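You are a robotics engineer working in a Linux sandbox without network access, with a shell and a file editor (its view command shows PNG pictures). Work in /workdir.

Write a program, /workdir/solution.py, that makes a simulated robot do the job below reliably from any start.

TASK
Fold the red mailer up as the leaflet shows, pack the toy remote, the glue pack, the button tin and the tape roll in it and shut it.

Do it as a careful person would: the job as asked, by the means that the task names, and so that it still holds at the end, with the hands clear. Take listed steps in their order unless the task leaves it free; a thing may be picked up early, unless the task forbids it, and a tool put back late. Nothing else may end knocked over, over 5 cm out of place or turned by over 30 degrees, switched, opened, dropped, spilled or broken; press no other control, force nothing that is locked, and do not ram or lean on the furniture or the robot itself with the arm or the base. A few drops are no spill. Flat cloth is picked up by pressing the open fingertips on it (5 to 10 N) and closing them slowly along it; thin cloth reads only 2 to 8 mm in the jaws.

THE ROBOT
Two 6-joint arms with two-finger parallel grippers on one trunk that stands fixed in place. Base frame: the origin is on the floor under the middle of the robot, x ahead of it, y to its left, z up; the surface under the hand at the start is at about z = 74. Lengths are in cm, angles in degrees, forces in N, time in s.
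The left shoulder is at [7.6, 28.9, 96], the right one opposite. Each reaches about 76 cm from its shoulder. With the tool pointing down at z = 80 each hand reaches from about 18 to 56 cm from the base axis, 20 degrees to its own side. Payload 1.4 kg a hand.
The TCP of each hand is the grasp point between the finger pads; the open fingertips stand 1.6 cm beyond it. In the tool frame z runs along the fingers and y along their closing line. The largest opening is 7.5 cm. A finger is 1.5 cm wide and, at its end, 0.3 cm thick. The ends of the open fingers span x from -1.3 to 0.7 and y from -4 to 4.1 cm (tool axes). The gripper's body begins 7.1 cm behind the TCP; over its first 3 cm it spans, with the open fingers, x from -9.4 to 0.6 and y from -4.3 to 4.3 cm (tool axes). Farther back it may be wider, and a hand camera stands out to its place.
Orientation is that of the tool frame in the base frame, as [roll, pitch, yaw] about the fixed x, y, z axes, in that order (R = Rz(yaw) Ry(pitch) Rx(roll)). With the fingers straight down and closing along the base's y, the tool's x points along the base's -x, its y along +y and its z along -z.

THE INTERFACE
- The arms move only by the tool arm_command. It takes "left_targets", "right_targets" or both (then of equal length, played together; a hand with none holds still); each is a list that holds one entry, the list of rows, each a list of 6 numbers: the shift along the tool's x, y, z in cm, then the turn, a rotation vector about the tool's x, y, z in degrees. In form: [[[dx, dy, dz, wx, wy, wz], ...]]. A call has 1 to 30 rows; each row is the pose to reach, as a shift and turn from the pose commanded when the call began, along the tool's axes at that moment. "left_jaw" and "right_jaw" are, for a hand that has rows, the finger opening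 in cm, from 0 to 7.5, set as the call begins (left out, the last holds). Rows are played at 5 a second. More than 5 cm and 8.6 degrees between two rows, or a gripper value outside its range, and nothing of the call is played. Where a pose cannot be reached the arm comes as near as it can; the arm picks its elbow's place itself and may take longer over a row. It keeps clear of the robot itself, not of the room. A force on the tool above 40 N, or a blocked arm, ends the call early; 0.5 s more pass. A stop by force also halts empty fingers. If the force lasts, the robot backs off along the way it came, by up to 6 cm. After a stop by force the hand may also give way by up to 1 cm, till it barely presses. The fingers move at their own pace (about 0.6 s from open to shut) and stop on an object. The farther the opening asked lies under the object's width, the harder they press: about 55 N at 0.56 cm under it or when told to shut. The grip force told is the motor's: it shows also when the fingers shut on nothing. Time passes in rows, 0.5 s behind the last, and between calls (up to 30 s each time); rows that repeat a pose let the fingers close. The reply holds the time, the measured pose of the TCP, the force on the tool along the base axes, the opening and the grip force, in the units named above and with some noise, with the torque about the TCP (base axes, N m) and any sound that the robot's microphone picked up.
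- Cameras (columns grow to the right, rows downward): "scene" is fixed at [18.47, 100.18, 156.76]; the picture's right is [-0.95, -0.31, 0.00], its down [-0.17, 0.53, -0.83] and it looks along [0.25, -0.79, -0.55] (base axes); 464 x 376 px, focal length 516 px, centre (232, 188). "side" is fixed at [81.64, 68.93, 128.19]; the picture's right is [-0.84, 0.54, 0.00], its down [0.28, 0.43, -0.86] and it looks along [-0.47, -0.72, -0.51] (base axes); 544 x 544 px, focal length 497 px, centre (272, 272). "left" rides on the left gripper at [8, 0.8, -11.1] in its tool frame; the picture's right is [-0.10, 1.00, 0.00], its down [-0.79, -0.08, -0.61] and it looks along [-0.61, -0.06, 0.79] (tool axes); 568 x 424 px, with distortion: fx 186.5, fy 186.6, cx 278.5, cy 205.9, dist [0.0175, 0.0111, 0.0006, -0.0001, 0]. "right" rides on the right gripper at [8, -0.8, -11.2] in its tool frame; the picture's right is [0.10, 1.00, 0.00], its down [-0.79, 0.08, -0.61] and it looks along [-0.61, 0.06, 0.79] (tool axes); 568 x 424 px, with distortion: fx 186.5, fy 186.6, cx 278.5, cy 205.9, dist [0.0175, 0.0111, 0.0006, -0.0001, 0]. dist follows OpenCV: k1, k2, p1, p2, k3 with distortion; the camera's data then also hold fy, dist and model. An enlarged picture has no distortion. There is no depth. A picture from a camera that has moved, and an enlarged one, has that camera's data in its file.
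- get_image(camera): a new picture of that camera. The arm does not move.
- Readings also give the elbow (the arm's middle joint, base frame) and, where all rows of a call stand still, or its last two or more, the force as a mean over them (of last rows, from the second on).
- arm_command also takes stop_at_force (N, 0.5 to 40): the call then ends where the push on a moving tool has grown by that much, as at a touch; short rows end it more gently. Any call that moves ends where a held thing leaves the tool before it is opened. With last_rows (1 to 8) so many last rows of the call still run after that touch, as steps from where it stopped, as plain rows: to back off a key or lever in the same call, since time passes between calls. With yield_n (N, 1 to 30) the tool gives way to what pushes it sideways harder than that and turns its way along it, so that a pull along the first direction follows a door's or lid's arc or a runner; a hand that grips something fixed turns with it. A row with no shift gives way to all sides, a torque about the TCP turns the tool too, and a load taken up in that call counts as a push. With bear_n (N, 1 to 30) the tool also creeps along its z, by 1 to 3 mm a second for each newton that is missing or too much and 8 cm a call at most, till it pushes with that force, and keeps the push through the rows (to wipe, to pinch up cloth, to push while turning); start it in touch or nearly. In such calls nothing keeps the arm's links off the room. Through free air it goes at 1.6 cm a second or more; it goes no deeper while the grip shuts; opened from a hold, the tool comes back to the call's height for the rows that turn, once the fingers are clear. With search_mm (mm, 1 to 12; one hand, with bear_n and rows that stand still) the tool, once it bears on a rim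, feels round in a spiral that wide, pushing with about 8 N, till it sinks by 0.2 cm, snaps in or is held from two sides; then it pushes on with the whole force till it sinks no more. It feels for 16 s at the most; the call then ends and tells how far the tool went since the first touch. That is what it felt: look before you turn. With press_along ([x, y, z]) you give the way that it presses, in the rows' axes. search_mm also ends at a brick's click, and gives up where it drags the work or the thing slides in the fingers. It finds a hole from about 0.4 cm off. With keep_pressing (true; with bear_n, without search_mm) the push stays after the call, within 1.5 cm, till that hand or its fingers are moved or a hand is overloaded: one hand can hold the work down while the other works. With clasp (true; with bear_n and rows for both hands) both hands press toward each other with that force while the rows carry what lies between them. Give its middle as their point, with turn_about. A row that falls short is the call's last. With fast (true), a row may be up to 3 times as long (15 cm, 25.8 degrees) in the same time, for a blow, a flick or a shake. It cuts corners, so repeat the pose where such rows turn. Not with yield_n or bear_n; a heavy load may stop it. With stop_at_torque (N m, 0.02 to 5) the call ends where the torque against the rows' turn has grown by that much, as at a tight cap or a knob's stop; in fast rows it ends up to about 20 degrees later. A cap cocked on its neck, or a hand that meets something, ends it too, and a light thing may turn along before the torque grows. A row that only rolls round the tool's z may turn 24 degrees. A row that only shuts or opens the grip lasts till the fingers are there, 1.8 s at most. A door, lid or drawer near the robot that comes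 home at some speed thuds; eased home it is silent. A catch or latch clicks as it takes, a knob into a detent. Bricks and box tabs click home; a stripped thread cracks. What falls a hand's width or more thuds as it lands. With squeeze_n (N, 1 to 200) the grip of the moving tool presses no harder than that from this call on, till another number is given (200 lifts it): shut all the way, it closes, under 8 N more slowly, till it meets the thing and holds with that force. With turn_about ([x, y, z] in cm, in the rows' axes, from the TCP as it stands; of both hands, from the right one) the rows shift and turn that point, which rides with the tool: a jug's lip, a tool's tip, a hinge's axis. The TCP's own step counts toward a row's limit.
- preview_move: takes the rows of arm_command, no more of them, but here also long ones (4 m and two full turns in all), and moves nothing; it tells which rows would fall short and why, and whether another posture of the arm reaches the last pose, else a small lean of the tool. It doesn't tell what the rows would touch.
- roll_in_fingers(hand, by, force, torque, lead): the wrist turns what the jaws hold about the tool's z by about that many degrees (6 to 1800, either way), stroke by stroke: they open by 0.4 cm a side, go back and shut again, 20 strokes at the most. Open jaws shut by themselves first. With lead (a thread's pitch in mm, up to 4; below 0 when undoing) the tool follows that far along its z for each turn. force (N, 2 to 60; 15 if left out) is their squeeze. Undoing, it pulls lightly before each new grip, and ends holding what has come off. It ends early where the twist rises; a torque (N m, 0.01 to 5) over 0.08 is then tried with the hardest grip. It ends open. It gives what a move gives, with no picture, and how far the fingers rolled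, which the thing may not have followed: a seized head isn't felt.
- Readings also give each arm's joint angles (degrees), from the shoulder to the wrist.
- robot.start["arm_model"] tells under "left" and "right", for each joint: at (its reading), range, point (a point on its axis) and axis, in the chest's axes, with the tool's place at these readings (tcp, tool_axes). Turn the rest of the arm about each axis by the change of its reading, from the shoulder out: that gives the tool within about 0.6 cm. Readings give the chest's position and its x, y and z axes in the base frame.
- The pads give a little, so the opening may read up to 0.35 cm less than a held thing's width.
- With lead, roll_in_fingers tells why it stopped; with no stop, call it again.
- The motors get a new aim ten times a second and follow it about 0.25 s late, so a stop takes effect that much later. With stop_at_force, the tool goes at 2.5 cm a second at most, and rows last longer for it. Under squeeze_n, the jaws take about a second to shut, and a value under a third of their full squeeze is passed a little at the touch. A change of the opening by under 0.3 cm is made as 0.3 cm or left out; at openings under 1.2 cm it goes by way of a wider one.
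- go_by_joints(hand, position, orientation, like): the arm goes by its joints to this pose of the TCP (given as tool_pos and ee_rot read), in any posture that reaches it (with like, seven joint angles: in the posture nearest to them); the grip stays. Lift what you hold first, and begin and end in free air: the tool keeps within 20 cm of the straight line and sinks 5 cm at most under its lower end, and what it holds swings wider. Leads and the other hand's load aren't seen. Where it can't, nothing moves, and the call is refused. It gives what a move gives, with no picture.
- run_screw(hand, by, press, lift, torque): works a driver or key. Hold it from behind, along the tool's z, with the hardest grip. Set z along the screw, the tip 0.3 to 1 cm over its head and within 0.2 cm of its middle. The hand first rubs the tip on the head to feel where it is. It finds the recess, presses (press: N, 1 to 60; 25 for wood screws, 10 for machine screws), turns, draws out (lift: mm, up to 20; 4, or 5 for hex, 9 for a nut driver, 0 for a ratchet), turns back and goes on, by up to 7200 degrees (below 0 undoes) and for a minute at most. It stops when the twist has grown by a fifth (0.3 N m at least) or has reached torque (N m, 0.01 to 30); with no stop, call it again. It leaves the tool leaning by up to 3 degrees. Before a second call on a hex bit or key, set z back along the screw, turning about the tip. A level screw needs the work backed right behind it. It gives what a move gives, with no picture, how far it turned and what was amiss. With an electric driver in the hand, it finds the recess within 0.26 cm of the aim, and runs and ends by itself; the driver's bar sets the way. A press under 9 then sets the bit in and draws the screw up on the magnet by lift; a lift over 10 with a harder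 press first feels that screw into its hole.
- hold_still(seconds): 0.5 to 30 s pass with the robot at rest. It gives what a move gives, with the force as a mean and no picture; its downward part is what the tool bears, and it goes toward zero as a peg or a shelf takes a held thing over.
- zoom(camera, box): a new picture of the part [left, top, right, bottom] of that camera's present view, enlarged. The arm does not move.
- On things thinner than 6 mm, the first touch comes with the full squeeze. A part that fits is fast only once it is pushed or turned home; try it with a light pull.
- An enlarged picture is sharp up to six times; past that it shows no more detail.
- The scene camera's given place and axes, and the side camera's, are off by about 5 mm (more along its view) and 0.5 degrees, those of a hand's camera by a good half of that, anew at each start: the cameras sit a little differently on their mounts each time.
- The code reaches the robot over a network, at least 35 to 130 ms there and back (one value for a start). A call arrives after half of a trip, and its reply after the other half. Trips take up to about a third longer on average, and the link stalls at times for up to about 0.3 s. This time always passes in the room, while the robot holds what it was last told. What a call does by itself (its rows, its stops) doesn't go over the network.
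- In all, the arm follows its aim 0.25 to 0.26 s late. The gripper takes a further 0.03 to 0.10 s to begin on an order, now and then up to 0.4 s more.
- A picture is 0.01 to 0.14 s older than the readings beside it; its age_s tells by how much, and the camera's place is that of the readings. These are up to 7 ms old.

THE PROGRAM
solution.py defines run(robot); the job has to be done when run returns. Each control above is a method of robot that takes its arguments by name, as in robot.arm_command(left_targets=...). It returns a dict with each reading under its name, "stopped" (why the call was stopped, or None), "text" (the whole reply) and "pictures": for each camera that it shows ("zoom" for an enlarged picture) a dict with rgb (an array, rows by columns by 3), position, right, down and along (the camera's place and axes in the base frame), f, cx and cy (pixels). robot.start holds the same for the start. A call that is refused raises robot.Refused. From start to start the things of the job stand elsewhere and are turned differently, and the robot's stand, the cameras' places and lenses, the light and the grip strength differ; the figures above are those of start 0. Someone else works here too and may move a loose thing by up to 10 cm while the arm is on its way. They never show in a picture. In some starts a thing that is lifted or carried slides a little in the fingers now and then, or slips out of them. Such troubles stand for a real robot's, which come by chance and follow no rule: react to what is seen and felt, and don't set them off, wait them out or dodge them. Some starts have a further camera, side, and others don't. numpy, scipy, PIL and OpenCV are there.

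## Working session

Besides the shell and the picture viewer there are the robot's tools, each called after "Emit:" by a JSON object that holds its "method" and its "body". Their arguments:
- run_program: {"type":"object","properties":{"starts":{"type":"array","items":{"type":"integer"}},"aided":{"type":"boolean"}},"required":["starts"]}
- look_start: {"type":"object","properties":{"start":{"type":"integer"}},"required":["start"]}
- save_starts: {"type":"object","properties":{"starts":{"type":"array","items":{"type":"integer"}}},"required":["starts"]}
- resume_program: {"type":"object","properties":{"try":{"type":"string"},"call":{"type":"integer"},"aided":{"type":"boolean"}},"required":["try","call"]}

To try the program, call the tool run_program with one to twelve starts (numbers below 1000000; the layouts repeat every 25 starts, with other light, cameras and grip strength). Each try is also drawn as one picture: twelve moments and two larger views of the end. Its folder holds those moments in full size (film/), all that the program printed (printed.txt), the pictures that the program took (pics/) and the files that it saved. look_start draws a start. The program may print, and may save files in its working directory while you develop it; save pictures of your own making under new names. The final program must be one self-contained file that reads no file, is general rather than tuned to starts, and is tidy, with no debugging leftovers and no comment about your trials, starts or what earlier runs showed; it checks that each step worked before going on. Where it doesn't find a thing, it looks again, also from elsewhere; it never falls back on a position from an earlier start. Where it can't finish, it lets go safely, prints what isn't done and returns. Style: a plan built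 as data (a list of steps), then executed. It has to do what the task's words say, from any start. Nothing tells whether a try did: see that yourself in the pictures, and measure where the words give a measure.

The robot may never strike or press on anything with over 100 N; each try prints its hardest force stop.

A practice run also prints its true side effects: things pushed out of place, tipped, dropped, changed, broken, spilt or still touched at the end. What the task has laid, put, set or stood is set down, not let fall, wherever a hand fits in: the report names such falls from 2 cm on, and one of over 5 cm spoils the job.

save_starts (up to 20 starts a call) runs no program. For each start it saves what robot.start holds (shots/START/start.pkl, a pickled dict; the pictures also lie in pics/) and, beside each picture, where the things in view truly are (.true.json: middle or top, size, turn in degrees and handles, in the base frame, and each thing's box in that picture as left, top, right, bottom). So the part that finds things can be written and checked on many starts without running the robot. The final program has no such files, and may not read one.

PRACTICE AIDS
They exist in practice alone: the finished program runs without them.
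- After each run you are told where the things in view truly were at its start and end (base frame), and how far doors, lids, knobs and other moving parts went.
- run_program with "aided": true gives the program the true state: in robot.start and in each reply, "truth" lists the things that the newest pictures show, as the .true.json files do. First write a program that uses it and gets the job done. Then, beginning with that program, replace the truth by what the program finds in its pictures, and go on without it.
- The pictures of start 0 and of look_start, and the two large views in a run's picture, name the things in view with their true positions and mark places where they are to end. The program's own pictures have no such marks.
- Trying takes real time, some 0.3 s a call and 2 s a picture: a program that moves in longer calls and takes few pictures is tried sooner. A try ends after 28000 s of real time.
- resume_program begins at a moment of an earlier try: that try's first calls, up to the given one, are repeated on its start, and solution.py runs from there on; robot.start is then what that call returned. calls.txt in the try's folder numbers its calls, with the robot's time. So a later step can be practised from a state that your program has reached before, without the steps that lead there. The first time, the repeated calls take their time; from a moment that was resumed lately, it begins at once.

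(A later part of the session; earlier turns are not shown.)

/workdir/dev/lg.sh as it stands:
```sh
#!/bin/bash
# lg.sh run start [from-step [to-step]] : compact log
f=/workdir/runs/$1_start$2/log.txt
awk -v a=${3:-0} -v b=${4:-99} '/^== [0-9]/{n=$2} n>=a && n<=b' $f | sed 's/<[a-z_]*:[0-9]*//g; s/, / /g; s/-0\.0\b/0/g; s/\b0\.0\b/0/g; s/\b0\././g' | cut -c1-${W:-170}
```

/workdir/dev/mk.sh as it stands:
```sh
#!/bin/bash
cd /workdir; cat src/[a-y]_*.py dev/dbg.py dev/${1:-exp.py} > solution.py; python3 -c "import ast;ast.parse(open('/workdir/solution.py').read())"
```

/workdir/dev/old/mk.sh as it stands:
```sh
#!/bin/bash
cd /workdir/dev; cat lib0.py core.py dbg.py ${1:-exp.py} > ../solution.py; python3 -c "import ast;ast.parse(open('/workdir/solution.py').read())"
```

```bash
cd /workdir && W=170 dev/lg.sh 097 5 | grep -v "hold_wall\|release_wall"
```

```text
== 22 fold the left wing in call 508 t 619
  <519 locate turn_wing:9 t=628> (39.6 4.1 -88) ag .73 RT=86 RI=94 d(-.2 -.1 -1) | err lid+2 tuck-2
  [521 turn_wing:12] RT=86 RI=94 d(-.2 -.1 -1) |l e[.1 .2 -.2] w4.50
  [523 turn_wing:13] RT=86 RI=94 d(-.2 -.1 -1) |l e[-.2 .1 -.2] w4.50
  [525 turn_wing:14] RT=86 RI=94 d(-.2 -.1 -1) |l e[-.1 0 -.2] w0.20
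  [527 turn_wing:15] lid=2 LW=125 RT=86 RI=94 d(-.2 -.1 -1) |l e[.1 -.1 -.2] w0.20 F[-.4 -.7 .9]
  [529 turn_wing:17] lid=2 LW=70 RT=86 RI=94 d(-.1 -.1 -1) |l e[-.2 -.1 -.3] w0.20
  [531 turn_wing:18] lid=2 LW=66 RT=86 RI=94 d(-.1 -.1 -1) |l e[0 .2 .1] w3.00
== 23 crease the left wing call 532 t 649
  [534 crease_wing:8] lid=2 RT=86 RI=94 d(-.1 -.1 -1) |l e[0 0 -.1] w5.00
  [536 crease_wing:9] lid=-3 LW=158 RT=86 RI=94 d(-.1 -.1 -1) |l e[0 .7 .2] w5.00 F[1.5 1.2 -.4]
  [538 crease_wing:10] LW=172 RT=86 RI=94 d(0 .1 -2) |l e[.4 0 .4] w0.85
  [541 crease_wing:13] LW=103 RT=86 RI=94 d(0 .1 -2) |l e[0 .2 .2] w5.00
  [543 crease_wing:14] LW=103 RT=86 RI=94 d(0 .1 -2) |l e[-.1 0 0] w5.00
== 24 fold the right wing in call 544 t 675
  <559 locate turn_wing:9 t=691> (39.8 3.9 -89) ag .92 LW=103 RT=86 RI=94 d(-.2 -.1 -0) | err tuck+2
  [561 turn_wing:12] LW=103 RT=86 RI=94 d(-.2 -.1 -0) |r e[-.2 .1 0] w4.45
  [563 turn_wing:13] LW=103 RT=86 RI=94 d(-.2 -.1 -0) |r e[0 -.1 -.3] w4.45
  [565 turn_wing:14] LW=103 RT=86 RI=94 d(-.2 -.1 -0) |r e[0 -.1 -.3] w0.20
  [567 turn_wing:15] lid=-2 LW=103 RT=86 RI=94 RW=124 d(-.2 -.1 -0) |r e[-.2 -.2 -.1] w0.20 F[.6 0 -.1]
  [569 turn_wing:17] lid=-2 LW=103 RT=86 RI=94 RW=70 d(-.2 -.1 -0) |r e[.2 -.2 -.1] w0.20
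  [571 turn_wing:18] lid=-2 LW=103 RT=86 RI=94 RW=66 d(-.2 -.1 -0) |r e[-.2 .1 -.1] w3.00
== 25 crease the right wing call 572 t 712
  [574 crease_wing:8] lid=-2 LW=103 RT=86 RI=94 d(-.2 -.1 -0) |r e[.1 0 0] w5.00
  [576 crease_wing:9] lid=-3 LW=103 RT=86 RI=94 RW=159 d(-.2 -.1 -0) |r e[0 .8 .3] w5.00 F[-1.8 1.6 -.3]
  [578 crease_wing:10] tuck=2 LW=103 RT=86 RI=94 RW=172 d(-.3 .1 1) |r e[-.5 -.1 .5] w0.80
  [581 crease_wing:13] tuck=2 LW=103 RT=86 RI=94 RW=103 d(-.3 .1 1) |r e[-.1 .1 0] w5.05
  [583 crease_wing:14] lid=-2 tuck=2 LW=103 RT=86 RI=94 RW=103 d(-.3 .1 1) |r e[-.2 .2 .1] w5.05
== 26 crease the tuck flap call 584 t 738
  <589 locate crease_tuck:14 t=739> (39.9 4.3 -88) ag .91 lid=-2 tuck=2 LW=103 RT=86 RI=94 RW=103 d(.1 -.1 0) | err tuck+2
  [591 crease_tuck:16] lid=-2 LW=103 RT=86 RI=94 RW=103 d(.1 -.2 0) |r e[0 .1 -.5] w4.55
  [593 crease_tuck:17] lid=-2 LW=103 RT=86 RI=94 RW=103 d(.1 -.2 0) |r e[-.1 0 -.4] w4.55
  [595 crease_tuck:18] lid=-3 LW=103 RT=86 RI=94 RW=103 d(.1 -.2 0) up0.2/3 |r e[0 -.4 .3] w0.20
  [597 crease_tuck:20] back=84 lid=-32 tuck=116 LW=103 RT=86 RI=94 RW=103 d(0 0 1) |r e[.2 .2 .7] w0.20 F[-.8 2.6 -2.2] |l e[.2 .1 .1] w0.25 F[-.3 -2.1 -14.2]
  [600 crease_tuck:23] lid=-8 tuck=74 LW=103 RT=86 RI=94 RW=103 d(.1 -.1 0) |r e[.2 .1 -.1] w0.20 |l e[.1 0 0] w0.25 F[-.1 -.4 -9.7]
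  [602 crease_tuck:24] lid=-10 tuck=74 LW=103 RT=85 RI=94 RW=103 d(0 -.1 0) |r e[-.1 .2 -.1] w4.00
  <609 locate crease_tuck:27 t=776> (40.0 4.3 -88) ag .91 lid=-10 tuck=74 LW=103 RT=85 RI=94 RW=103 d(0 -.1 0) | err tuck-3
== 27 shut the lid call 610 t 778
  [612 cage_tuck:13] lid=-10 tuck=68 LW=103 RT=85 RI=94 RW=103 d(0 -.1 0) |r e[-.2 -.3 -.3] w3.40
  [614 cage_tuck:14] lid=18 tuck=102 LW=103 RT=85 RI=94 RW=103 d(0 -.1 0) |r e[.1 0 -.3] w3.40 F[-.2 .8 -5.5]
  [616 cage_tuck:15] lid=22 tuck=116 LW=103 RT=85 RI=94 RW=103 d(0 -.1 0) |r e[.2 .1 -.2] w3.45 F[-.7 2.2 -8.4]
  [618 cage_tuck:16] lid=23 tuck=116 LW=103 RT=85 RI=94 RW=103 d(0 -.1 0) |r e[.1 -.1 -.2] w3.38 F[-.3 1.9 -7.6]
  [620 shut_lid:12] lid=76 tuck=116 LW=102 RT=85 RI=94 RW=102 d(0 0 0) |r e[0 -.5 -.7] w3.10 F[.6 -.4 -1.9]
  [622 shut_lid:15] lid=88 tuck=91 LW=102 RT=85 RI=94 RW=102 d(.2 0 0) |r e[.4 -.4 -.7] w3.85 F[.1 0 -4.4]
  [624 shut_lid:17] lid=91 tuck=88 LW=102 RT=85 RI=94 RW=102 d(.2 .2 0) |r e[0 -.1 -.2] w5.05 F[-.4 -.5 -12.2]
  [627 shut_lid:19] lid=91 tuck=88 LW=102 RT=85 RI=94 RW=102 d(.2 .2 0) |r e[.1 -.1 -.2] w5.05
  <631 tell_apart {'lid': (90 91) 'tuck': (91 88)}
  <634 locate shut_lid:22 t=816> (40.3 4.1 -88) ag .92 lid=91 tuck=88 LW=102 RT=85 RI=94 RW=102 d(0 -.1 -0) | err tuck+3
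== end call 634
```

```bash
cd /workdir && cat dev/exp.py && bash dev/mk.sh && cp -r src src_old_098
```

```text
def run(robot):
    drive(Dev(robot))
```

Emit:
{"method": "run_program", "body": {"starts": [9,11,12,13,14,15], "aided": true}}

```text
start 9: the program ran to its end; ended at 781 s after 626 calls; force stops 0; side effects: none; picture: runs/098_start9/film.png
truly, at the start (base frame, cm): red mailer middle [42.2, 4.6, 74.1], turned -92.0 degrees; toy remote middle [46.3, 36.3, 75.7], turned -5.0 degrees; red mailer inside top [42.6, 4.6, 74.3], turned -92.0 degrees; glue pack middle [49.2, -38.2, 75.8], turned -130.0 degrees; button tin middle [39.8, -32.4, 75.8], turned -122.0 degrees; tape roll middle [33.4, 37.8, 75.7], turned 83.0 degrees; red mailer right front ear middle [33.6, -8.0, 74.1], turned to -0.0 degrees (shut 90.0, open 0.0); red mailer right wall top middle [41.7, -12.4, 74.1], turned to 0.0 degrees (shut 90.0, open 0.0); red mailer right outer wall middle [41.8, -9.2, 74.1], turned to -0.0 degrees (shut 90.0, open 0.0); red mailer right inner wall middle [41.5, -15.6, 74.1], turned to 0.0 degrees (shut 90.0, open 0.0); red mailer left front ear middle [34.5, 17.7, 74.1], turned to -0.0 degrees (shut 90.0, open 0.0); red mailer front wall middle [34.0, 4.9, 74.1], turned to -0.0 degrees (shut 90.0, open 0.0); red mailer right back ear middle [50.0, -8.6, 74.1], turned to 0.0 degrees (shut 90.0, open 0.0); red mailer left outer wall middle [42.7, 18.3, 74.1], turned to -0.0 degrees (shut 90.0, open 0.0); red mailer left wall top middle [42.8, 21.6, 74.1], turned to 0.0 degrees (shut 90.0, open 0.0); red mailer left inner wall middle [42.9, 24.7, 74.1], turned to 0.0 degrees (shut 90.0, open 0.0)
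truly, at the end (base frame, cm): red mailer middle [39.8, 2.5, 74.1], turned -87.0 degrees; toy remote middle [41.9, 2.7, 75.2], turned -87.0 degrees; red mailer inside top [40.2, 2.5, 74.3], turned -87.0 degrees; glue pack middle [37.2, 2.0, 75.3], turned -86.0 degrees; button tin middle [37.7, -3.9, 75.3], turned -114.0 degrees; tape roll middle [37.3, 8.4, 75.2], turned 73.0 degrees; red mailer right wall top middle [40.4, -8.0, 80.0], turned to 87.3 degrees (shut 90.0, open 0.0); red mailer left wall top middle [39.2, 13.0, 80.0], turned to 81.4 degrees (shut 90.0, open 0.0); red mailer right outer wall middle [40.4, -8.4, 77.1], turned to 89.5 degrees (shut 90.0, open 0.0); red mailer right front ear middle [37.3, -8.2, 76.9], turned to 89.5 degrees (shut 90.0, open 0.0); red mailer right inner wall middle [40.3, -7.7, 77.1], turned to 92.0 degrees (shut 90.0, open 0.0); red mailer right lid wing middle [40.4, -6.8, 77.6], turned to 102.2 degrees (shut 90.0, open 0.0); red mailer right back ear middle [43.3, -7.9, 76.9], turned to 89.5 degrees (shut 90.0, open 0.0); goods board middle [42.3, 36.8, 74.4], turned -97.0 degrees; red mailer left outer wall middle [39.1, 13.3, 77.1], turned to 89.6 degrees (shut 90.0, open 0.0); red mailer left front ear middle [36.1, 12.8, 76.9], turned to 89.5 degrees (shut 90.0, open 0.0)
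truly, parts that move: red mailer right front ear turns from 90 (shut) to 0 (open) degrees: -0 at the start, -20.6 to 151.5 on the way, 89.5 at the end; red mailer right wall top turns from 90 (shut) to 0 (open) degrees: 0 at the start, 0 to 99.2 on the way, 87.3 at the end; red mailer right outer wall turns from 90 (shut) to 0 (open) degrees: -0 at the start, -0 to 90.4 on the way, 89.5 at the end; red mailer right inner wall turns from 90 (shut) to 0 (open) degrees: 0 at the start, 0 to 111.3 on the way, 92 at the end; red mailer left front ear turns from 90 (shut) to 0 (open) degrees: -0 at the start, -18.4 to 152.8 on the way, 89.5 at the end; red mailer front wall turns from 90 (shut) to 0 (open) degrees: -0 at the start, -0 to 144.5 on the way, 89.3 at the end; red mailer right back ear turns from 90 (shut) to 0 (open) degrees: 0 at the start, 0 to 161.1 on the way, 89.5 at the end; red mailer left outer wall turns from 90 (shut) to 0 (open) degrees: -0 at the start, -0 to 90.4 on the way, 89.6 at the end
all done t 780

start 11: the program ran to its end; ended at 816 s after 653 calls; force stops 0; side effects: none; picture: runs/098_start11/film.png
truly, at the start (base frame, cm): red mailer middle [44.6, 0.7, 74.1], turned -96.0 degrees; toy remote middle [62.4, 35.2, 75.7], turned -77.0 degrees; red mailer inside top [45.0, 0.7, 74.3], turned -96.0 degrees; glue pack middle [63.3, -38.6, 75.8], turned -104.0 degrees; button tin middle [52.3, -37.4, 75.8], turned -96.0 degrees; tape roll middle [59.9, 48.0, 75.7], turned 11.0 degrees; goods board middle [61.6, 39.2, 74.4], turned -169.0 degrees; red mailer right inner wall middle [42.4, -19.3, 74.1], turned to 0.0 degrees (shut 90.0, open 0.0); goods board middle [57.3, -37.9, 74.4], turned -96.0 degrees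; red mailer left inner wall middle [46.8, 20.8, 74.1], turned to 0.0 degrees (shut 90.0, open 0.0); red mailer right wall top middle [42.7, -16.2, 74.1], turned to 0.0 degrees (shut 90.0, open 0.0); red mailer right front ear middle [35.1, -11.2, 74.1], turned to -0.0 degrees (shut 90.0, open 0.0); red mailer left wall top middle [46.4, 17.6, 74.1], turned to 0.0 degrees (shut 90.0, open 0.0); red mailer right outer wall middle [43.1, -13.0, 74.1], turned to -0.0 degrees (shut 90.0, open 0.0); red mailer left front ear middle [37.9, 14.4, 74.1], turned to -0.0 degrees (shut 90.0, open 0.0)
truly, at the end (base frame, cm): red mailer middle [40.7, 0.7, 74.1], turned -89.0 degrees; toy remote middle [42.8, 0.9, 75.2], turned -90.0 degrees; red mailer inside top [41.1, 0.7, 74.3], turned -89.0 degrees; glue pack middle [38.4, 0.4, 75.3], turned -91.0 degrees; tape roll middle [38.4, 6.9, 75.2], turned -5.0 degrees; red mailer right wall top middle [40.9, -9.8, 80.0], turned to 87.3 degrees (shut 90.0, open 0.0); red mailer left wall top middle [40.6, 11.2, 80.0], turned to 83.2 degrees (shut 90.0, open 0.0); red mailer right outer wall middle [40.9, -10.1, 77.1], turned to 89.5 degrees (shut 90.0, open 0.0); red mailer right front ear middle [37.8, -9.8, 76.9], turned to 89.5 degrees (shut 90.0, open 0.0); red mailer right inner wall middle [40.9, -9.4, 77.1], turned to 92.0 degrees (shut 90.0, open 0.0); red mailer left outer wall middle [40.6, 11.6, 77.1], turned to 89.6 degrees (shut 90.0, open 0.0); red mailer left front ear middle [37.5, 11.2, 76.9], turned to 89.5 degrees (shut 90.0, open 0.0); red mailer right lid wing middle [40.9, -8.5, 77.6], turned to 102.3 degrees (shut 90.0, open 0.0); red mailer left inner wall middle [40.6, 10.9, 77.2], turned to 96.1 degrees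 (shut 90.0, open 0.0); red mailer right back ear middle [43.9, -9.8, 76.9], turned to 89.5 degrees (shut 90.0, open 0.0); red mailer left lid wing middle [40.6, 10.4, 77.6], turned to 89.0 degrees (shut 90.0, open 0.0)
truly, parts that move: red mailer right inner wall turns from 90 (shut) to 0 (open) degrees: 0 at the start, 0 to 111.5 on the way, 92 at the end; red mailer left inner wall turns from 90 (shut) to 0 (open) degrees: 0 at the start, 0 to 107.5 on the way, 96.1 at the end; red mailer right wall top turns from 90 (shut) to 0 (open) degrees: 0 at the start, 0 to 99.4 on the way, 87.3 at the end; red mailer right front ear turns from 90 (shut) to 0 (open) degrees: -0 at the start, -20.8 to 154.1 on the way, 89.5 at the end; red mailer left wall top turns from 90 (shut) to 0 (open) degrees: 0 at the start, 0 to 99.5 on the way, 83.2 at the end; red mailer right outer wall turns from 90 (shut) to 0 (open) degrees: -0 at the start, -0 to 90.4 on the way, 89.5 at the end; red mailer left front ear turns from 90 (shut) to 0 (open) degrees: -0 at the start, -18.6 to 152.4 on the way, 89.5 at the end; red mailer left outer wall turns from 90 (shut) to 0 (open) degrees: -0 at the start, -0 to 90.5 on the way, 89.6 at the end
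all done t 816

start 12: the program ran to its end; ended at 246 s after 213 calls; force stops 0; side effects: none; picture: runs/098_start12/film.png
truly, at the start (base frame, cm): red mailer middle [35.6, -11.4, 74.1], turned -84.0 degrees; toy remote middle [54.2, 32.2, 75.7], turned 80.0 degrees; red mailer inside top [36.0, -11.3, 74.3], turned -84.0 degrees; glue pack middle [50.4, -46.7, 75.8], turned 113.0 degrees; button tin middle [59.9, -41.1, 75.8], turned 121.0 degrees; tape roll middle [51.5, 19.5, 75.7], turned 168.0 degrees; red mailer right front ear middle [28.9, -25.0, 74.1], turned to -0.0 degrees (shut 90.0, open 0.0); red mailer right outer wall middle [37.1, -25.0, 74.1], turned to -0.0 degrees (shut 90.0, open 0.0); red mailer right wall top middle [37.4, -28.3, 74.1], turned to 0.0 degrees (shut 90.0, open 0.0); red mailer right inner wall middle [37.8, -31.4, 74.1], turned to 0.0 degrees (shut 90.0, open 0.0); red mailer front wall middle [27.4, -12.3, 74.1], turned to -0.0 degrees (shut 90.0, open 0.0); red mailer right back ear middle [45.1, -23.3, 74.1], turned to 0.0 degrees (shut 90.0, open 0.0); red mailer back wall middle [43.9, -10.5, 74.1], turned to -0.0 degrees (shut 90.0, open 0.0); red mailer right lid wing middle [53.3, -21.4, 74.1], turned to 0.0 degrees (shut 90.0, open 0.0); red mailer lid middle [52.0, -9.6, 74.1], turned to -0.0 degrees (shut 90.0, open 0.0); red mailer left front ear middle [26.1, 0.5, 74.1], turned to -0.0 degrees (shut 90.0, open 0.0)
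truly, at the end (base frame, cm): red mailer middle [38.0, -1.0, 74.2], turned -92.0 degrees; toy remote middle [54.2, 32.2, 75.7], turned 80.0 degrees; red mailer inside top [38.4, -1.0, 74.3], turned -92.0 degrees; glue pack middle [50.4, -46.7, 75.8], turned 113.0 degrees; button tin middle [59.9, -41.1, 75.8], turned 121.0 degrees; tape roll middle [51.5, 19.5, 75.7], turned 168.0 degrees; red mailer left inner wall middle [38.7, 19.2, 74.2], turned to 0.1 degrees (shut 90.0, open 0.0); red mailer right inner wall middle [37.2, -21.1, 74.2], turned to -0.0 degrees (shut 90.0, open 0.0); red mailer left wall top middle [38.6, 16.0, 74.2], turned to 0.2 degrees (shut 90.0, open 0.0); red mailer right wall top middle [37.3, -18.0, 74.2], turned to 0.1 degrees (shut 90.0, open 0.0); red mailer right front ear middle [30.4, -13.2, 76.6], turned to 32.3 degrees (shut 90.0, open 0.0); red mailer left outer wall middle [38.5, 12.8, 74.2], turned to 0.0 degrees (shut 90.0, open 0.0); red mailer right outer wall middle [37.5, -14.7, 74.2], turned to 0.0 degrees (shut 90.0, open 0.0); red mailer left front ear middle [30.7, 12.2, 75.5], turned to 0.0 degrees (shut 90.0, open 0.0); red mailer right back ear middle [45.7, -14.1, 74.2], turned to 0.0 degrees (shut 90.0, open 0.0); red mailer left back ear middle [46.6, 11.6, 74.2], turned to 0.0 degrees (shut 90.0, open 0.0)
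truly, parts that move: red mailer right front ear turns from 90 (shut) to 0 (open) degrees: -0 at the start, -0 to 65.4 on the way, 32.3 at the end; red mailer right outer wall turns from 90 (shut) to 0 (open) degrees: -0 at the start, -0 to -0 on the way, 0 at the end; red mailer right wall top turns from 90 (shut) to 0 (open) degrees: 0 at the start, 0 to 0.1 on the way, 0.1 at the end; red mailer right inner wall turns from 90 (shut) to 0 (open) degrees: 0 at the start, 0 to 0 on the way, -0 at the end; red mailer front wall turns from 90 (shut) to 0 (open) degrees: -0 at the start, -0 to 70.3 on the way, 30 at the end; red mailer right back ear turns from 90 (shut) to 0 (open) degrees: 0 at the start, 0 to 0 on the way, 0 at the end; red mailer back wall turns from 90 (shut) to 0 (open) degrees: -0 at the start, -0 to -0 on the way, -0 at the end; red mailer right lid wing turns from 90 (shut) to 0 (open) degrees: 0 at the start, 0 to 0 on the way, 0 at the end
Trying to stand the front wall up: an arm was stopped on its way.
Trying to stand the front wall up: an arm was stopped on its way.
Trying to stand the front wall up: an arm was stopped on its way.
Trying to stand the front wall up: an arm was stopped on its way.
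not done: stand the front wall up t 246

start 13: the program ran to its end; ended at 896 s after 695 calls; force stops 0; side effects: none; picture: runs/098_start13/film.png
truly, at the start (base frame, cm): red mailer middle [43.6, 0.2, 74.1], turned -120.0 degrees; toy remote middle [37.3, 42.4, 75.7], turned 99.0 degrees; red mailer inside top [43.9, 0.0, 74.3], turned -120.0 degrees; glue pack middle [53.8, -43.6, 75.8], turned 170.0 degrees; button tin middle [54.2, -32.6, 75.8], turned 178.0 degrees; tape roll middle [38.9, 29.5, 75.7], turned -173.0 degrees; red mailer right inner wall middle [33.4, -17.2, 74.1], turned to 0.0 degrees (shut 90.0, open 0.0); red mailer right wall top middle [35.0, -14.4, 74.1], turned to 0.0 degrees (shut 90.0, open 0.0); red mailer right outer wall middle [36.6, -11.6, 74.1], turned to -0.0 degrees (shut 90.0, open 0.0); red mailer right back ear middle [44.1, -15.0, 74.1], turned to 0.0 degrees (shut 90.0, open 0.0); red mailer right front ear middle [30.0, -6.8, 74.1], turned to -0.0 degrees (shut 90.0, open 0.0); red mailer front wall middle [36.4, 4.4, 74.1], turned to -0.0 degrees (shut 90.0, open 0.0); red mailer right lid wing middle [51.8, -18.3, 74.1], turned to 0.0 degrees (shut 90.0, open 0.0); red mailer left front ear middle [43.0, 15.4, 74.1], turned to -0.0 degrees (shut 90.0, open 0.0); red mailer back wall middle [50.7, -4.0, 74.1], turned to -0.0 degrees (shut 90.0, open 0.0); red mailer left outer wall middle [50.5, 12.1, 74.1], turned to -0.0 degrees (shut 90.0, open 0.0)
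truly, at the end (base frame, cm): red mailer middle [49.5, 2.8, 74.1], turned -81.0 degrees; toy remote middle [51.5, 3.1, 75.2], turned -81.0 degrees; red mailer inside top [49.9, 2.9, 74.3], turned -81.0 degrees; glue pack middle [46.9, 2.2, 75.3], turned -77.0 degrees; button tin middle [47.7, -4.0, 75.3], turned -172.0 degrees; tape roll middle [45.8, 8.5, 75.2], turned -159.0 degrees; red mailer left wall top middle [47.8, 13.2, 80.0], turned to 81.0 degrees (shut 90.0, open 0.0); red mailer right wall top middle [51.2, -7.6, 80.0], turned to 84.1 degrees (shut 90.0, open 0.0); red mailer left front ear middle [44.8, 12.7, 76.9], turned to 89.5 degrees (shut 90.0, open 0.0); red mailer left outer wall middle [47.8, 13.5, 77.1], turned to 89.6 degrees (shut 90.0, open 0.0); red mailer right front ear middle [48.2, -8.1, 76.9], turned to 89.5 degrees (shut 90.0, open 0.0); red mailer right outer wall middle [51.3, -7.9, 77.1], turned to 89.5 degrees (shut 90.0, open 0.0); red mailer left inner wall middle [47.9, 12.8, 77.2], turned to 98.2 degrees (shut 90.0, open 0.0); red mailer right inner wall middle [51.1, -7.2, 77.2], turned to 95.2 degrees (shut 90.0, open 0.0); red mailer left lid wing middle [48.1, 11.9, 77.7], turned to 102.2 degrees (shut 90.0, open 0.0); goods board middle [37.8, 38.5, 74.4], turned 7.0 degrees
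truly, parts that move: red mailer right inner wall turns from 90 (shut) to 0 (open) degrees: 0 at the start, 0 to 112 on the way, 95.2 at the end; red mailer right wall top turns from 90 (shut) to 0 (open) degrees: 0 at the start, 0 to 99.3 on the way, 84.1 at the end; red mailer right outer wall turns from 90 (shut) to 0 (open) degrees: -0 at the start, -0 to 90.4 on the way, 89.5 at the end; red mailer right back ear turns from 90 (shut) to 0 (open) degrees: 0 at the start, 0 to 158.8 on the way, 89.5 at the end; red mailer right front ear turns from 90 (shut) to 0 (open) degrees: -0 at the start, -22 to 152.5 on the way, 89.5 at the end; red mailer front wall turns from 90 (shut) to 0 (open) degrees: -0 at the start, -0 to 145.1 on the way, 89.6 at the end; red mailer right lid wing turns from 90 (shut) to 0 (open) degrees: 0 at the start, -0.2 to 172 on the way, 102.1 at the end; red mailer left front ear turns from 90 (shut) to 0 (open) degrees: -0 at the start, -20 to 152.5 on the way, 89.5 at the end
Trying to shut the lid: the lid slipped out of the pinch.
Trying to shut the lid: the lid slipped out of the pinch.
Trying to shut the lid: the lid slipped out of the pinch.
Trying to shut the lid: the lid slipped out of the pinch.
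not done: shut the lid t 896

start 14: the program ran to its end; ended at 927 s after 763 calls; force stops 0; side effects: none; picture: runs/098_start14/film.png
truly, at the start (base frame, cm): red mailer middle [42.0, -13.8, 74.1], turned -89.0 degrees; toy remote middle [54.2, 25.2, 75.7], turned -86.0 degrees; red mailer inside top [42.4, -13.8, 74.3], turned -89.0 degrees; glue pack middle [52.9, -47.3, 75.8], turned 123.0 degrees; button tin middle [61.2, -40.1, 75.8], turned 131.0 degrees; tape roll middle [53.7, 38.2, 75.7], turned 2.0 degrees; red mailer right front ear middle [34.1, -26.8, 74.1], turned to -0.0 degrees (shut 90.0, open 0.0); red mailer front wall middle [33.8, -14.0, 74.1], turned to -0.0 degrees (shut 90.0, open 0.0); red mailer right outer wall middle [42.2, -27.6, 74.1], turned to -0.0 degrees (shut 90.0, open 0.0); red mailer right wall top middle [42.3, -30.8, 74.1], turned to 0.0 degrees (shut 90.0, open 0.0); red mailer right inner wall middle [42.3, -34.0, 74.1], turned to 0.0 degrees (shut 90.0, open 0.0); red mailer right back ear middle [50.4, -26.6, 74.1], turned to 0.0 degrees (shut 90.0, open 0.0); red mailer back wall middle [50.4, -13.7, 74.1], turned to -0.0 degrees (shut 90.0, open 0.0); red mailer left front ear middle [33.7, -1.1, 74.1], turned to -0.0 degrees (shut 90.0, open 0.0); red mailer left outer wall middle [41.8, -0.1, 74.1], turned to -0.0 degrees (shut 90.0, open 0.0); red mailer right lid wing middle [58.7, -25.4, 74.1], turned to 0.0 degrees (shut 90.0, open 0.0)
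truly, at the end (base frame, cm): red mailer middle [28.0, -25.5, 74.1], turned -167.0 degrees; toy remote middle [27.6, -26.5, 75.2], turned -167.0 degrees; glue pack middle [27.1, -22.2, 75.3], turned 14.0 degrees; button tin middle [21.0, -23.9, 75.3], turned 59.0 degrees; tape roll middle [34.1, -20.9, 75.2], turned -89.0 degrees; red mailer tuck flap middle [28.5, -27.9, 89.7], turned to 103.4 degrees (shut 90.0, open 0.0); red mailer right lid wing middle [18.6, -30.9, 85.1], turned to 73.1 degrees (shut 90.0, open 0.0); red mailer lid middle [29.2, -30.5, 85.2], turned to 3.1 degrees (shut 90.0, open 0.0); red mailer right wall top middle [17.7, -27.9, 79.9], turned to 93.6 degrees (shut 90.0, open 0.0); red mailer left front ear middle [37.6, -20.2, 76.9], turned to 89.5 degrees (shut 90.0, open 0.0); red mailer right back ear middle [18.4, -30.9, 76.9], turned to 89.5 degrees (shut 90.0, open 0.0); red mailer back wall middle [29.2, -30.8, 77.1], turned to 89.9 degrees (shut 90.0, open 0.0); red mailer left wall top middle [38.3, -23.2, 80.0], turned to 86.1 degrees (shut 90.0, open 0.0); red mailer right inner wall middle [18.1, -27.8, 77.1], turned to 85.7 degrees (shut 90.0, open 0.0); red mailer right outer wall middle [17.4, -28.0, 77.1], turned to 89.5 degrees (shut 90.0, open 0.0); red mailer left lid wing middle [38.4, -26.2, 85.1], turned to 83.0 degrees (shut 90.0, open 0.0)
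truly, parts that move: red mailer right front ear turns from 90 (shut) to 0 (open) degrees: -0 at the start, -11.4 to 153.9 on the way, 89.5 at the end; red mailer front wall turns from 90 (shut) to 0 (open) degrees: -0 at the start, -0 to 140.8 on the way, 89.5 at the end; red mailer right outer wall turns from 90 (shut) to 0 (open) degrees: -0 at the start, -0 to 90.5 on the way, 89.5 at the end; red mailer right wall top turns from 90 (shut) to 0 (open) degrees: 0 at the start, 0 to 98.8 on the way, 93.6 at the end; red mailer right inner wall turns from 90 (shut) to 0 (open) degrees: 0 at the start, 0 to 107.3 on the way, 85.7 at the end; red mailer right back ear turns from 90 (shut) to 0 (open) degrees: 0 at the start, 0 to 163.2 on the way, 89.5 at the end; red mailer back wall turns from 90 (shut) to 0 (open) degrees: -0 at the start, -0 to 91.3 on the way, 89.9 at the end; red mailer left front ear turns from 90 (shut) to 0 (open) degrees: -0 at the start, -9.3 to 152.1 on the way, 89.5 at the end
Trying to pack the glue pack: the glue pack does not lie in its place.
Trying to shut the lid: the lid slipped out of the pinch.
Trying to shut the lid: the right hand missed the front wall.
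Trying to shut the lid: an arm was stopped on its way.
Trying to shut the lid: an arm was stopped on its way.
not done: shut the lid t 927

start 15: the program ran to its end; ended at 836 s after 656 calls; force stops 0; side effects: none; picture: runs/098_start15/film.png
truly, at the start (base frame, cm): red mailer middle [43.1, -1.6, 74.1], turned -119.0 degrees; toy remote middle [49.5, 32.2, 75.7], turned -96.0 degrees; red mailer inside top [43.5, -1.8, 74.3], turned -119.0 degrees; glue pack middle [45.0, -37.9, 75.8], turned 88.0 degrees; button tin middle [56.0, -36.8, 75.8], turned 96.0 degrees; tape roll middle [51.4, 45.0, 75.7], turned -8.0 degrees; red mailer right front ear middle [29.8, -9.0, 74.1], turned to -0.0 degrees (shut 90.0, open 0.0); red mailer right outer wall middle [36.6, -13.7, 74.1], turned to -0.0 degrees (shut 90.0, open 0.0); red mailer right wall top middle [35.0, -16.6, 74.1], turned to 0.0 degrees (shut 90.0, open 0.0); red mailer right inner wall middle [33.5, -19.3, 74.1], turned to 0.0 degrees (shut 90.0, open 0.0); red mailer right back ear middle [44.1, -16.8, 74.1], turned to 0.0 degrees (shut 90.0, open 0.0); red mailer front wall middle [35.9, 2.3, 74.1], turned to -0.0 degrees (shut 90.0, open 0.0); red mailer left front ear middle [42.1, 13.6, 74.1], turned to -0.0 degrees (shut 90.0, open 0.0); red mailer back wall middle [50.4, -5.6, 74.1], turned to -0.0 degrees (shut 90.0, open 0.0); red mailer right lid wing middle [52.0, -19.9, 74.1], turned to 0.0 degrees (shut 90.0, open 0.0); red mailer left outer wall middle [49.7, 10.4, 74.1], turned to -0.0 degrees (shut 90.0, open 0.0)
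truly, at the end (base frame, cm): red mailer middle [41.2, 0.2, 74.1], turned -90.0 degrees; toy remote middle [43.5, 0.1, 75.2], turned 90.0 degrees; red mailer inside top [41.6, 0.2, 74.3], turned -90.0 degrees; glue pack middle [38.9, -0.1, 75.3], turned 93.0 degrees; button tin middle [38.7, -6.2, 75.3], turned 101.0 degrees; tape roll middle [38.7, 6.1, 75.2], turned -27.0 degrees; red mailer right wall top middle [41.2, -10.4, 80.0], turned to 85.2 degrees (shut 90.0, open 0.0); red mailer left wall top middle [41.1, 10.7, 80.0], turned to 80.6 degrees (shut 90.0, open 0.0); red mailer right outer wall middle [41.2, -10.7, 77.1], turned to 89.5 degrees (shut 90.0, open 0.0); red mailer right front ear middle [38.1, -10.4, 76.9], turned to 89.5 degrees (shut 90.0, open 0.0); red mailer left outer wall middle [41.1, 11.0, 77.1], turned to 89.6 degrees (shut 90.0, open 0.0); red mailer left front ear middle [38.1, 10.7, 76.9], turned to 89.5 degrees (shut 90.0, open 0.0); red mailer right inner wall middle [41.2, -10.0, 77.2], turned to 94.1 degrees (shut 90.0, open 0.0); red mailer left inner wall middle [41.1, 10.3, 77.2], turned to 98.6 degrees (shut 90.0, open 0.0); red mailer right lid wing middle [41.2, -9.1, 77.6], turned to 102.3 degrees (shut 90.0, open 0.0); red mailer left lid wing middle [41.2, 9.4, 77.6], turned to 102.4 degrees (shut 90.0, open 0.0)
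truly, parts that move: red mailer right front ear turns from 90 (shut) to 0 (open) degrees: -0 at the start, -20.4 to 154 on the way, 89.5 at the end; red mailer right outer wall turns from 90 (shut) to 0 (open) degrees: -0 at the start, -0 to 90.4 on the way, 89.5 at the end; red mailer right wall top turns from 90 (shut) to 0 (open) degrees: 0 at the start, 0 to 99.3 on the way, 85.2 at the end; red mailer right inner wall turns from 90 (shut) to 0 (open) degrees: 0 at the start, 0 to 111.4 on the way, 94.1 at the end; red mailer right back ear turns from 90 (shut) to 0 (open) degrees: 0 at the start, 0 to 156.1 on the way, 89.5 at the end; red mailer front wall turns from 90 (shut) to 0 (open) degrees: -0 at the start, -0 to 144.4 on the way, 89.2 at the end; red mailer left front ear turns from 90 (shut) to 0 (open) degrees: -0 at the start, -18.2 to 152.3 on the way, 89.5 at the end; red mailer back wall turns from 90 (shut) to 0 (open) degrees: -0 at the start, -0.4 to 91.3 on the way, 91.3 at the end
all done t 835
```

```bash
cd /workdir; echo ---12; W=210 dev/lg.sh 098 12 4 4 | head -22; echo ---13; W=170 dev/lg.sh 098 13 27 27 | head -40; echo ---14; W=170 dev/lg.sh 098 14 26 27 | head -40
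```

```text
---12
== 4 stand the front wall up call 94 t 111
  [96 scoop_front:13] front=15 d(-.2 0 -0) |r e[.2 -.1 -.1] w4.01
  [98 scoop_front:18] front=15 d(-.2 0 -0) |r e[0 0 0] w4.01
  [100 scoop_front:19] front=70 d(-.2 0 -0) |r e[.3 .1 -.1] w4.05 F[-.3 5.0 2.5] |l e[.2 -.1 .5] w0.00 F[.4 -2.5 -21.3]
  [102 scoop_front:23] front=35 d(-.2 0 -0) |r e[.3 -.1 -.4] w4.01 |l e[.2 .1 .6] w0.00 F[.6 .6 -21.4]
  <105 locate scoop_front:26 t=124> (37.5 -2.1 -92) ag .77 front=35 d(-.1 -.1 -0) | err front+2
  !! call 106 scoop_front:18 right hand out of reach approached as far as the arm can: row 3 (row 3: the arm would meet the robot's body; short by .3 cm and 0 degrees)
  [107 scoop_front:18] front=31 d(-.1 -.1 -0) |r e[0 0 0] w2.81
FAILED 107 Failed('an arm was stopped on its way') 
== recover call 108
  [110 let_go:7] front=31 d(-.1 -.1 -0) |l e[.1 .2 -.1] w0.00
  [112 let_go:8] front=31 d(-.2 -.1 -0) |l e[.4 .2 .6] w2.50
  [113 let_go:13]  |l e[0 0 .1] w2.50
  [115 let_go:7] front=31 d(-.2 -.1 -0) |r e[-.2 .3 .2] w2.81
  [117 let_go:8] front=31 d(-.2 -.1 -0) |r e[-.2 0 .1] w5.31
  IK let_go:13 right margin -1 [ 52.   5. 176. -58.  84. -45.]
  IK let_go:13 right margin -0 [ 52.  -5. 175. -47.  84. -45.]
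  !! call 118 let_go:13 right hand out of reach approached as far as the arm can: row 1 (row 1: the arm would meet the robot's body; short by 1.4 cm and 2.0 degrees)
  [119 let_go:13] front=31 d(-.2 -.1 -0) |r e[0 0 0] w5.31
  [120 let_go:17]  |l e[0 .1 0] w2.50
  [121 let_go:17]  |r e[-.1 .2 .3] w5.31
  <125 locate recover:10 t=143> (37.4 -1.9 -92) ag .97 front=31 d(-.1 -.1 0) | err
---13
== 27 shut the lid call 605 t 770
  [607 cage_tuck:13] lid=-10 tuck=68 LW=102 RI=95 RW=102 d(0 -.2 0) |r e[-.4 0 .7] w3.41
  [609 cage_tuck:14] lid=23 tuck=91 LW=102 RI=95 RW=102 d(0 -.2 0) |r e[.2 -.3 0] w3.41 F[-.1 .9 -4.4]
  [611 cage_tuck:15] lid=35 tuck=106 LW=102 RI=95 RW=102 d(-.1 .5 -1) |r e[.2 -.7 -.8] w3.43 F[.6 2.5 -5.0]
  [613 cage_tuck:16] lid=35 tuck=116 LW=102 RI=95 RW=102 d(-.1 .5 -1) |r e[.2 -.5 -.8] w2.95 F[.6 1.9 -5.0]
  [615 shut_lid:12] lid=77 tuck=100 LW=102 RI=95 RW=102 d(-.1 1.4 0) |r e[-.1 -.4 -.2] w1.83 F[.2 .5 -3.1]
FAILED 615 Failed('the lid slipped out of the pinch') 
== recover call 616
  !! call 617 let_go:7 stopped in row 3 (right hand): the held thing left the tool; the commanded pose is now the measured one
  [618 let_go:7]  |l e[-.1 0 0] w2.97
  [619 let_go:8]  |l e[0 0 0] w5.46
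  [621 let_go:7] lid=83 tuck=96 LW=102 RI=95 RW=102 d(-.1 2.0 0) |r e[-.2 -.2 0] w0.00
  [623 let_go:8] lid=83 tuck=96 LW=102 RI=95 RW=102 d(-.1 2.0 0) |r e[0 0 0] w2.51
  [624 let_go:13]  |r e[0 .2 0] w2.51
  [625 let_go:17]  |l e[-.1 0 0] w5.46
  [626 let_go:17]  |r e[.1 0 -.1] w2.51
  <629 locate recover:10 t=803> (41.6 .5 -85) ag .81 lid=83 tuck=96 LW=102 RI=95 RW=102 d(-.1 -.2 -0) | err lid-20 tuck-108
== recovered call 629
== 27 shut the lid call 630 t 805
  [632 cage_tuck:13] lid=83 tuck=96 LW=102 RI=95 RW=102 d(-.1 -.2 -0) |r e[-.2 -.2 -.1] w3.41
  [634 cage_tuck:14] lid=92 tuck=88 LW=102 RI=95 RW=102 d(-.1 -.2 -0) |r e[.7 -1.0 -.8] w3.39 F[.3 1.4 -2.1]
  [636 cage_tuck:15] lid=92 tuck=88 LW=102 RI=95 RW=102 d(.1 -.2 -0) |r e[1.3 -1.6 -2.4] w3.41 F[.7 1.4 -4.2]
  [638 cage_tuck:16] lid=92 tuck=88 LW=102 RI=95 RW=102 d(0 .5 1) |r e[1.2 -1.2 -2.0] w1.65 F[.2 1.4 -5.5]
FAILED 638 Failed('the lid slipped out of the pinch') 
== recover call 639
  [640 let_go:7]  |l e[-.1 0 0] w5.46
  [641 let_go:8]  |l e[0 0 0] w7.46
  [643 let_go:7] lid=92 tuck=88 LW=102 RI=95 RW=102 d(0 1.3 -0) |r e[-.1 .2 .3] w0.53
  [645 let_go:8] lid=92 tuck=88 LW=102 RI=95 RW=102 d(0 1.3 -0) |r e[.3 -.3 -.4] w3.04
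  [646 let_go:13]  |r e[.1 0 -.1] w3.01
  [647 let_go:17]  |l e[0 0 -.1] w7.46
  [648 let_go:17]  |r e[.1 -.1 -.1] w3.01
  <651 locate recover:10 t=833> (43.1 .7 -85) ag .82 lid=92 tuck=88 LW=102 RI=95 RW=102 d(0 -.1 -0) | err lid-25 tuck-108
== recovered call 651
== 27 shut the lid call 652 t 834
  [654 cage_tuck:13] lid=92 tuck=88 LW=102 RI=95 RW=102 d(0 -.1 -0) |r e[-.2 -.2 -.2] w3.41
  [656 cage_tuck:14] lid=92 tuck=88 LW=102 RI=95 RW=102 d(-.1 0 -0) |r e[.9 -1.3 -.1] w3.39 F[-.7 2.1 -4.8]
  [658 cage_tuck:15] lid=92 tuck=88 LW=102 RI=95 RW=102 d(0 .6 -0) |r e[1.0 -1.1 -2.0] w3.45 F[.8 .6 -4.5]
  [660 cage_tuck:16] lid=92 tuck=88 LW=102 RI=95 RW=102 d(0 1.5 -0) |r e[.8 -.6 -1.3] w1.14 F[-.1 1.9 -7.1]
FAILED 660 Failed('the lid slipped out of the pinch') 
---14
== 26 crease the tuck flap call 677 t 816
  [679 hold_wall:9] LT=86 LI=94 LW=83 RW=73 d(.4 .2 -0) |l e[.4 .2 .1] w0.26 F[-1.1 -.5 -12.6]
  <682 locate crease_tuck:14 t=817> (39.5 .8 -92) ag .89 LT=86 LI=94 LW=83 RW=73 d(-.1 0 0) | err tuck+2
  [684 crease_tuck:16] LT=86 LI=94 LW=83 RW=73 d(-.2 0 0) |r e[-.1 .2 0] w4.53
  [686 crease_tuck:17] LT=86 LI=94 LW=83 RW=73 d(-.2 0 0) |r e[.1 -.1 -.2] w4.53
  [688 crease_tuck:18] tuck=3 LT=86 LI=94 LW=83 RW=73 d(-.2 0 0) |r e[.1 0 -.2] w0.21
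  [690 crease_tuck:20] back=84 lid=-34 tuck=118 LT=86 LI=94 LW=83 RW=73 d(-.2 0 0) |r e[.3 .3 .5] w0.21 F[-.5 2.1 -2.0] |l e[.2 -.1 .2] w0.26 F[.4 -1.5 -13.5]
  [693 crease_tuck:23] back=84 lid=-9 tuck=75 LT=86 LI=94 LW=83 RW=73 d(-.1 -.1 -1) |r e[.4 .2 -.2] w0.21 |l e[.1 -.1 .1] w0.26 F[.8 0 -10.6]
  [695 crease_tuck:24] lid=-11 tuck=75 LT=86 LI=94 LW=83 RW=73 d(-.1 -.1 -1) |r e[.1 .1 .1] w4.00
  [697 release_wall:3] lid=-11 tuck=75 LT=86 LI=94 LW=83 RW=73 d(.1 -.2 -1) |l e[.2 -.2 0] w0.26
  [699 release_wall:4] lid=-11 tuck=75 LT=86 LI=94 LW=83 RW=73 d(.2 -.2 -1) |l e[-.1 0 0] w2.95
  <702 locate crease_tuck:27 t=852> (39.5 .7 -93) ag .89 lid=-11 tuck=75 LT=86 LI=94 LW=83 RW=73 d(0 -.1 0) | err lid+2 tuck-6
== 27 shut the lid call 703 t 854
  [705 cage_tuck:13] lid=-11 tuck=69 LT=86 LI=94 LW=83 RW=73 d(0 -.1 0) |r e[0 -.2 .6] w3.40
  [707 cage_tuck:14] lid=17 tuck=103 LT=86 LI=94 LW=83 RW=73 d(0 -.1 0) |r e[0 .2 -.1] w3.42 F[.4 .5 -3.5]
  [709 cage_tuck:15] lid=18 tuck=125 LT=86 LI=94 LW=83 RW=73 d(0 -.1 0) |r e[-.1 .7 -.3] w3.44 F[.1 1.5 -6.7]
  [711 cage_tuck:16] lid=13 tuck=158 LT=86 LI=94 LW=83 RW=73 d(0 -.3 0) |r e[-.2 1.8 -.3] w1.48 F[.7 -.1 -5.0]
FAILED 711 Failed('the lid slipped out of the pinch') 
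== recover call 712
  [713 let_go:7]  |l e[-.1 0 0] w2.95
  [714 let_go:8]  |l e[0 -.1 0] w5.46
  [715 let_go:7]  |r e[0 .7 .2] w0.68
  [716 let_go:8]  |r e[-.2 -.1 .3] w3.18
  [717 let_go:13]  |r e[0 .1 .4] w3.17
  [718 let_go:17]  |l e[.2 -.2 -.1] w5.46
   moved toy remote [41.3 -1.0 75.2] -> [37.5 -19.7 75.2] -123.0 0
   moved glue pack [35.9 -.3 75.3] -> [33.0 -16.6 75.3] 57.0 0
   moved button tin [35.9 -6.4 75.3] -> [30.3 -22.2 75.3] 105.0 0
   moved tape roll [37.2 5.8 75.2] -> [36.9 -11.7 75.3] -38.0 0
  [719 let_go:17]  |r e[-.9 1.5 1.6] w3.19
  <722 locate recover:10 t=878> (35.5 -17.8 -123) ag .91 lid=4 tuck=102 LT=86 LI=94 LW=83 RW=73 d(-.1 0 0) | err tuck+2
   moved toy remote [37.5 -19.7 75.2] -> [33.0 -18.7 75.2] -128.0 0
   moved glue pack [33.0 -16.6 75.3] -> [28.5 -15.2 75.3] 52.0 0
   moved button tin [30.3 -22.2 75.3] -> [25.3 -20.7 75.3] 100.0 0
   moved tape roll [36.9 -11.7 75.3] -> [33.2 -10.5 75.2] -43.0 0
  [724 hold_wall:4] lid=18 tuck=153 LT=86 LI=94 LW=83 RW=72 d(1.3 -4.4 -5) |r e[-2.6 3.0 2.7] w2.92
   moved toy remote [33.0 -18.7 75.2] -> [36.4 -17.8 75.2] -127.0 0
   moved glue pack [28.5 -15.2 75.3] -> [31.9 -14.4 75.3] 54.0 0
   moved button tin [25.3 -20.7 75.3] -> [28.8 -20.0 75.3] 101.0 0
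   moved tape roll [33.2 -10.5 75.2] -> [36.4 -9.5 75.3] -41.0 0
```

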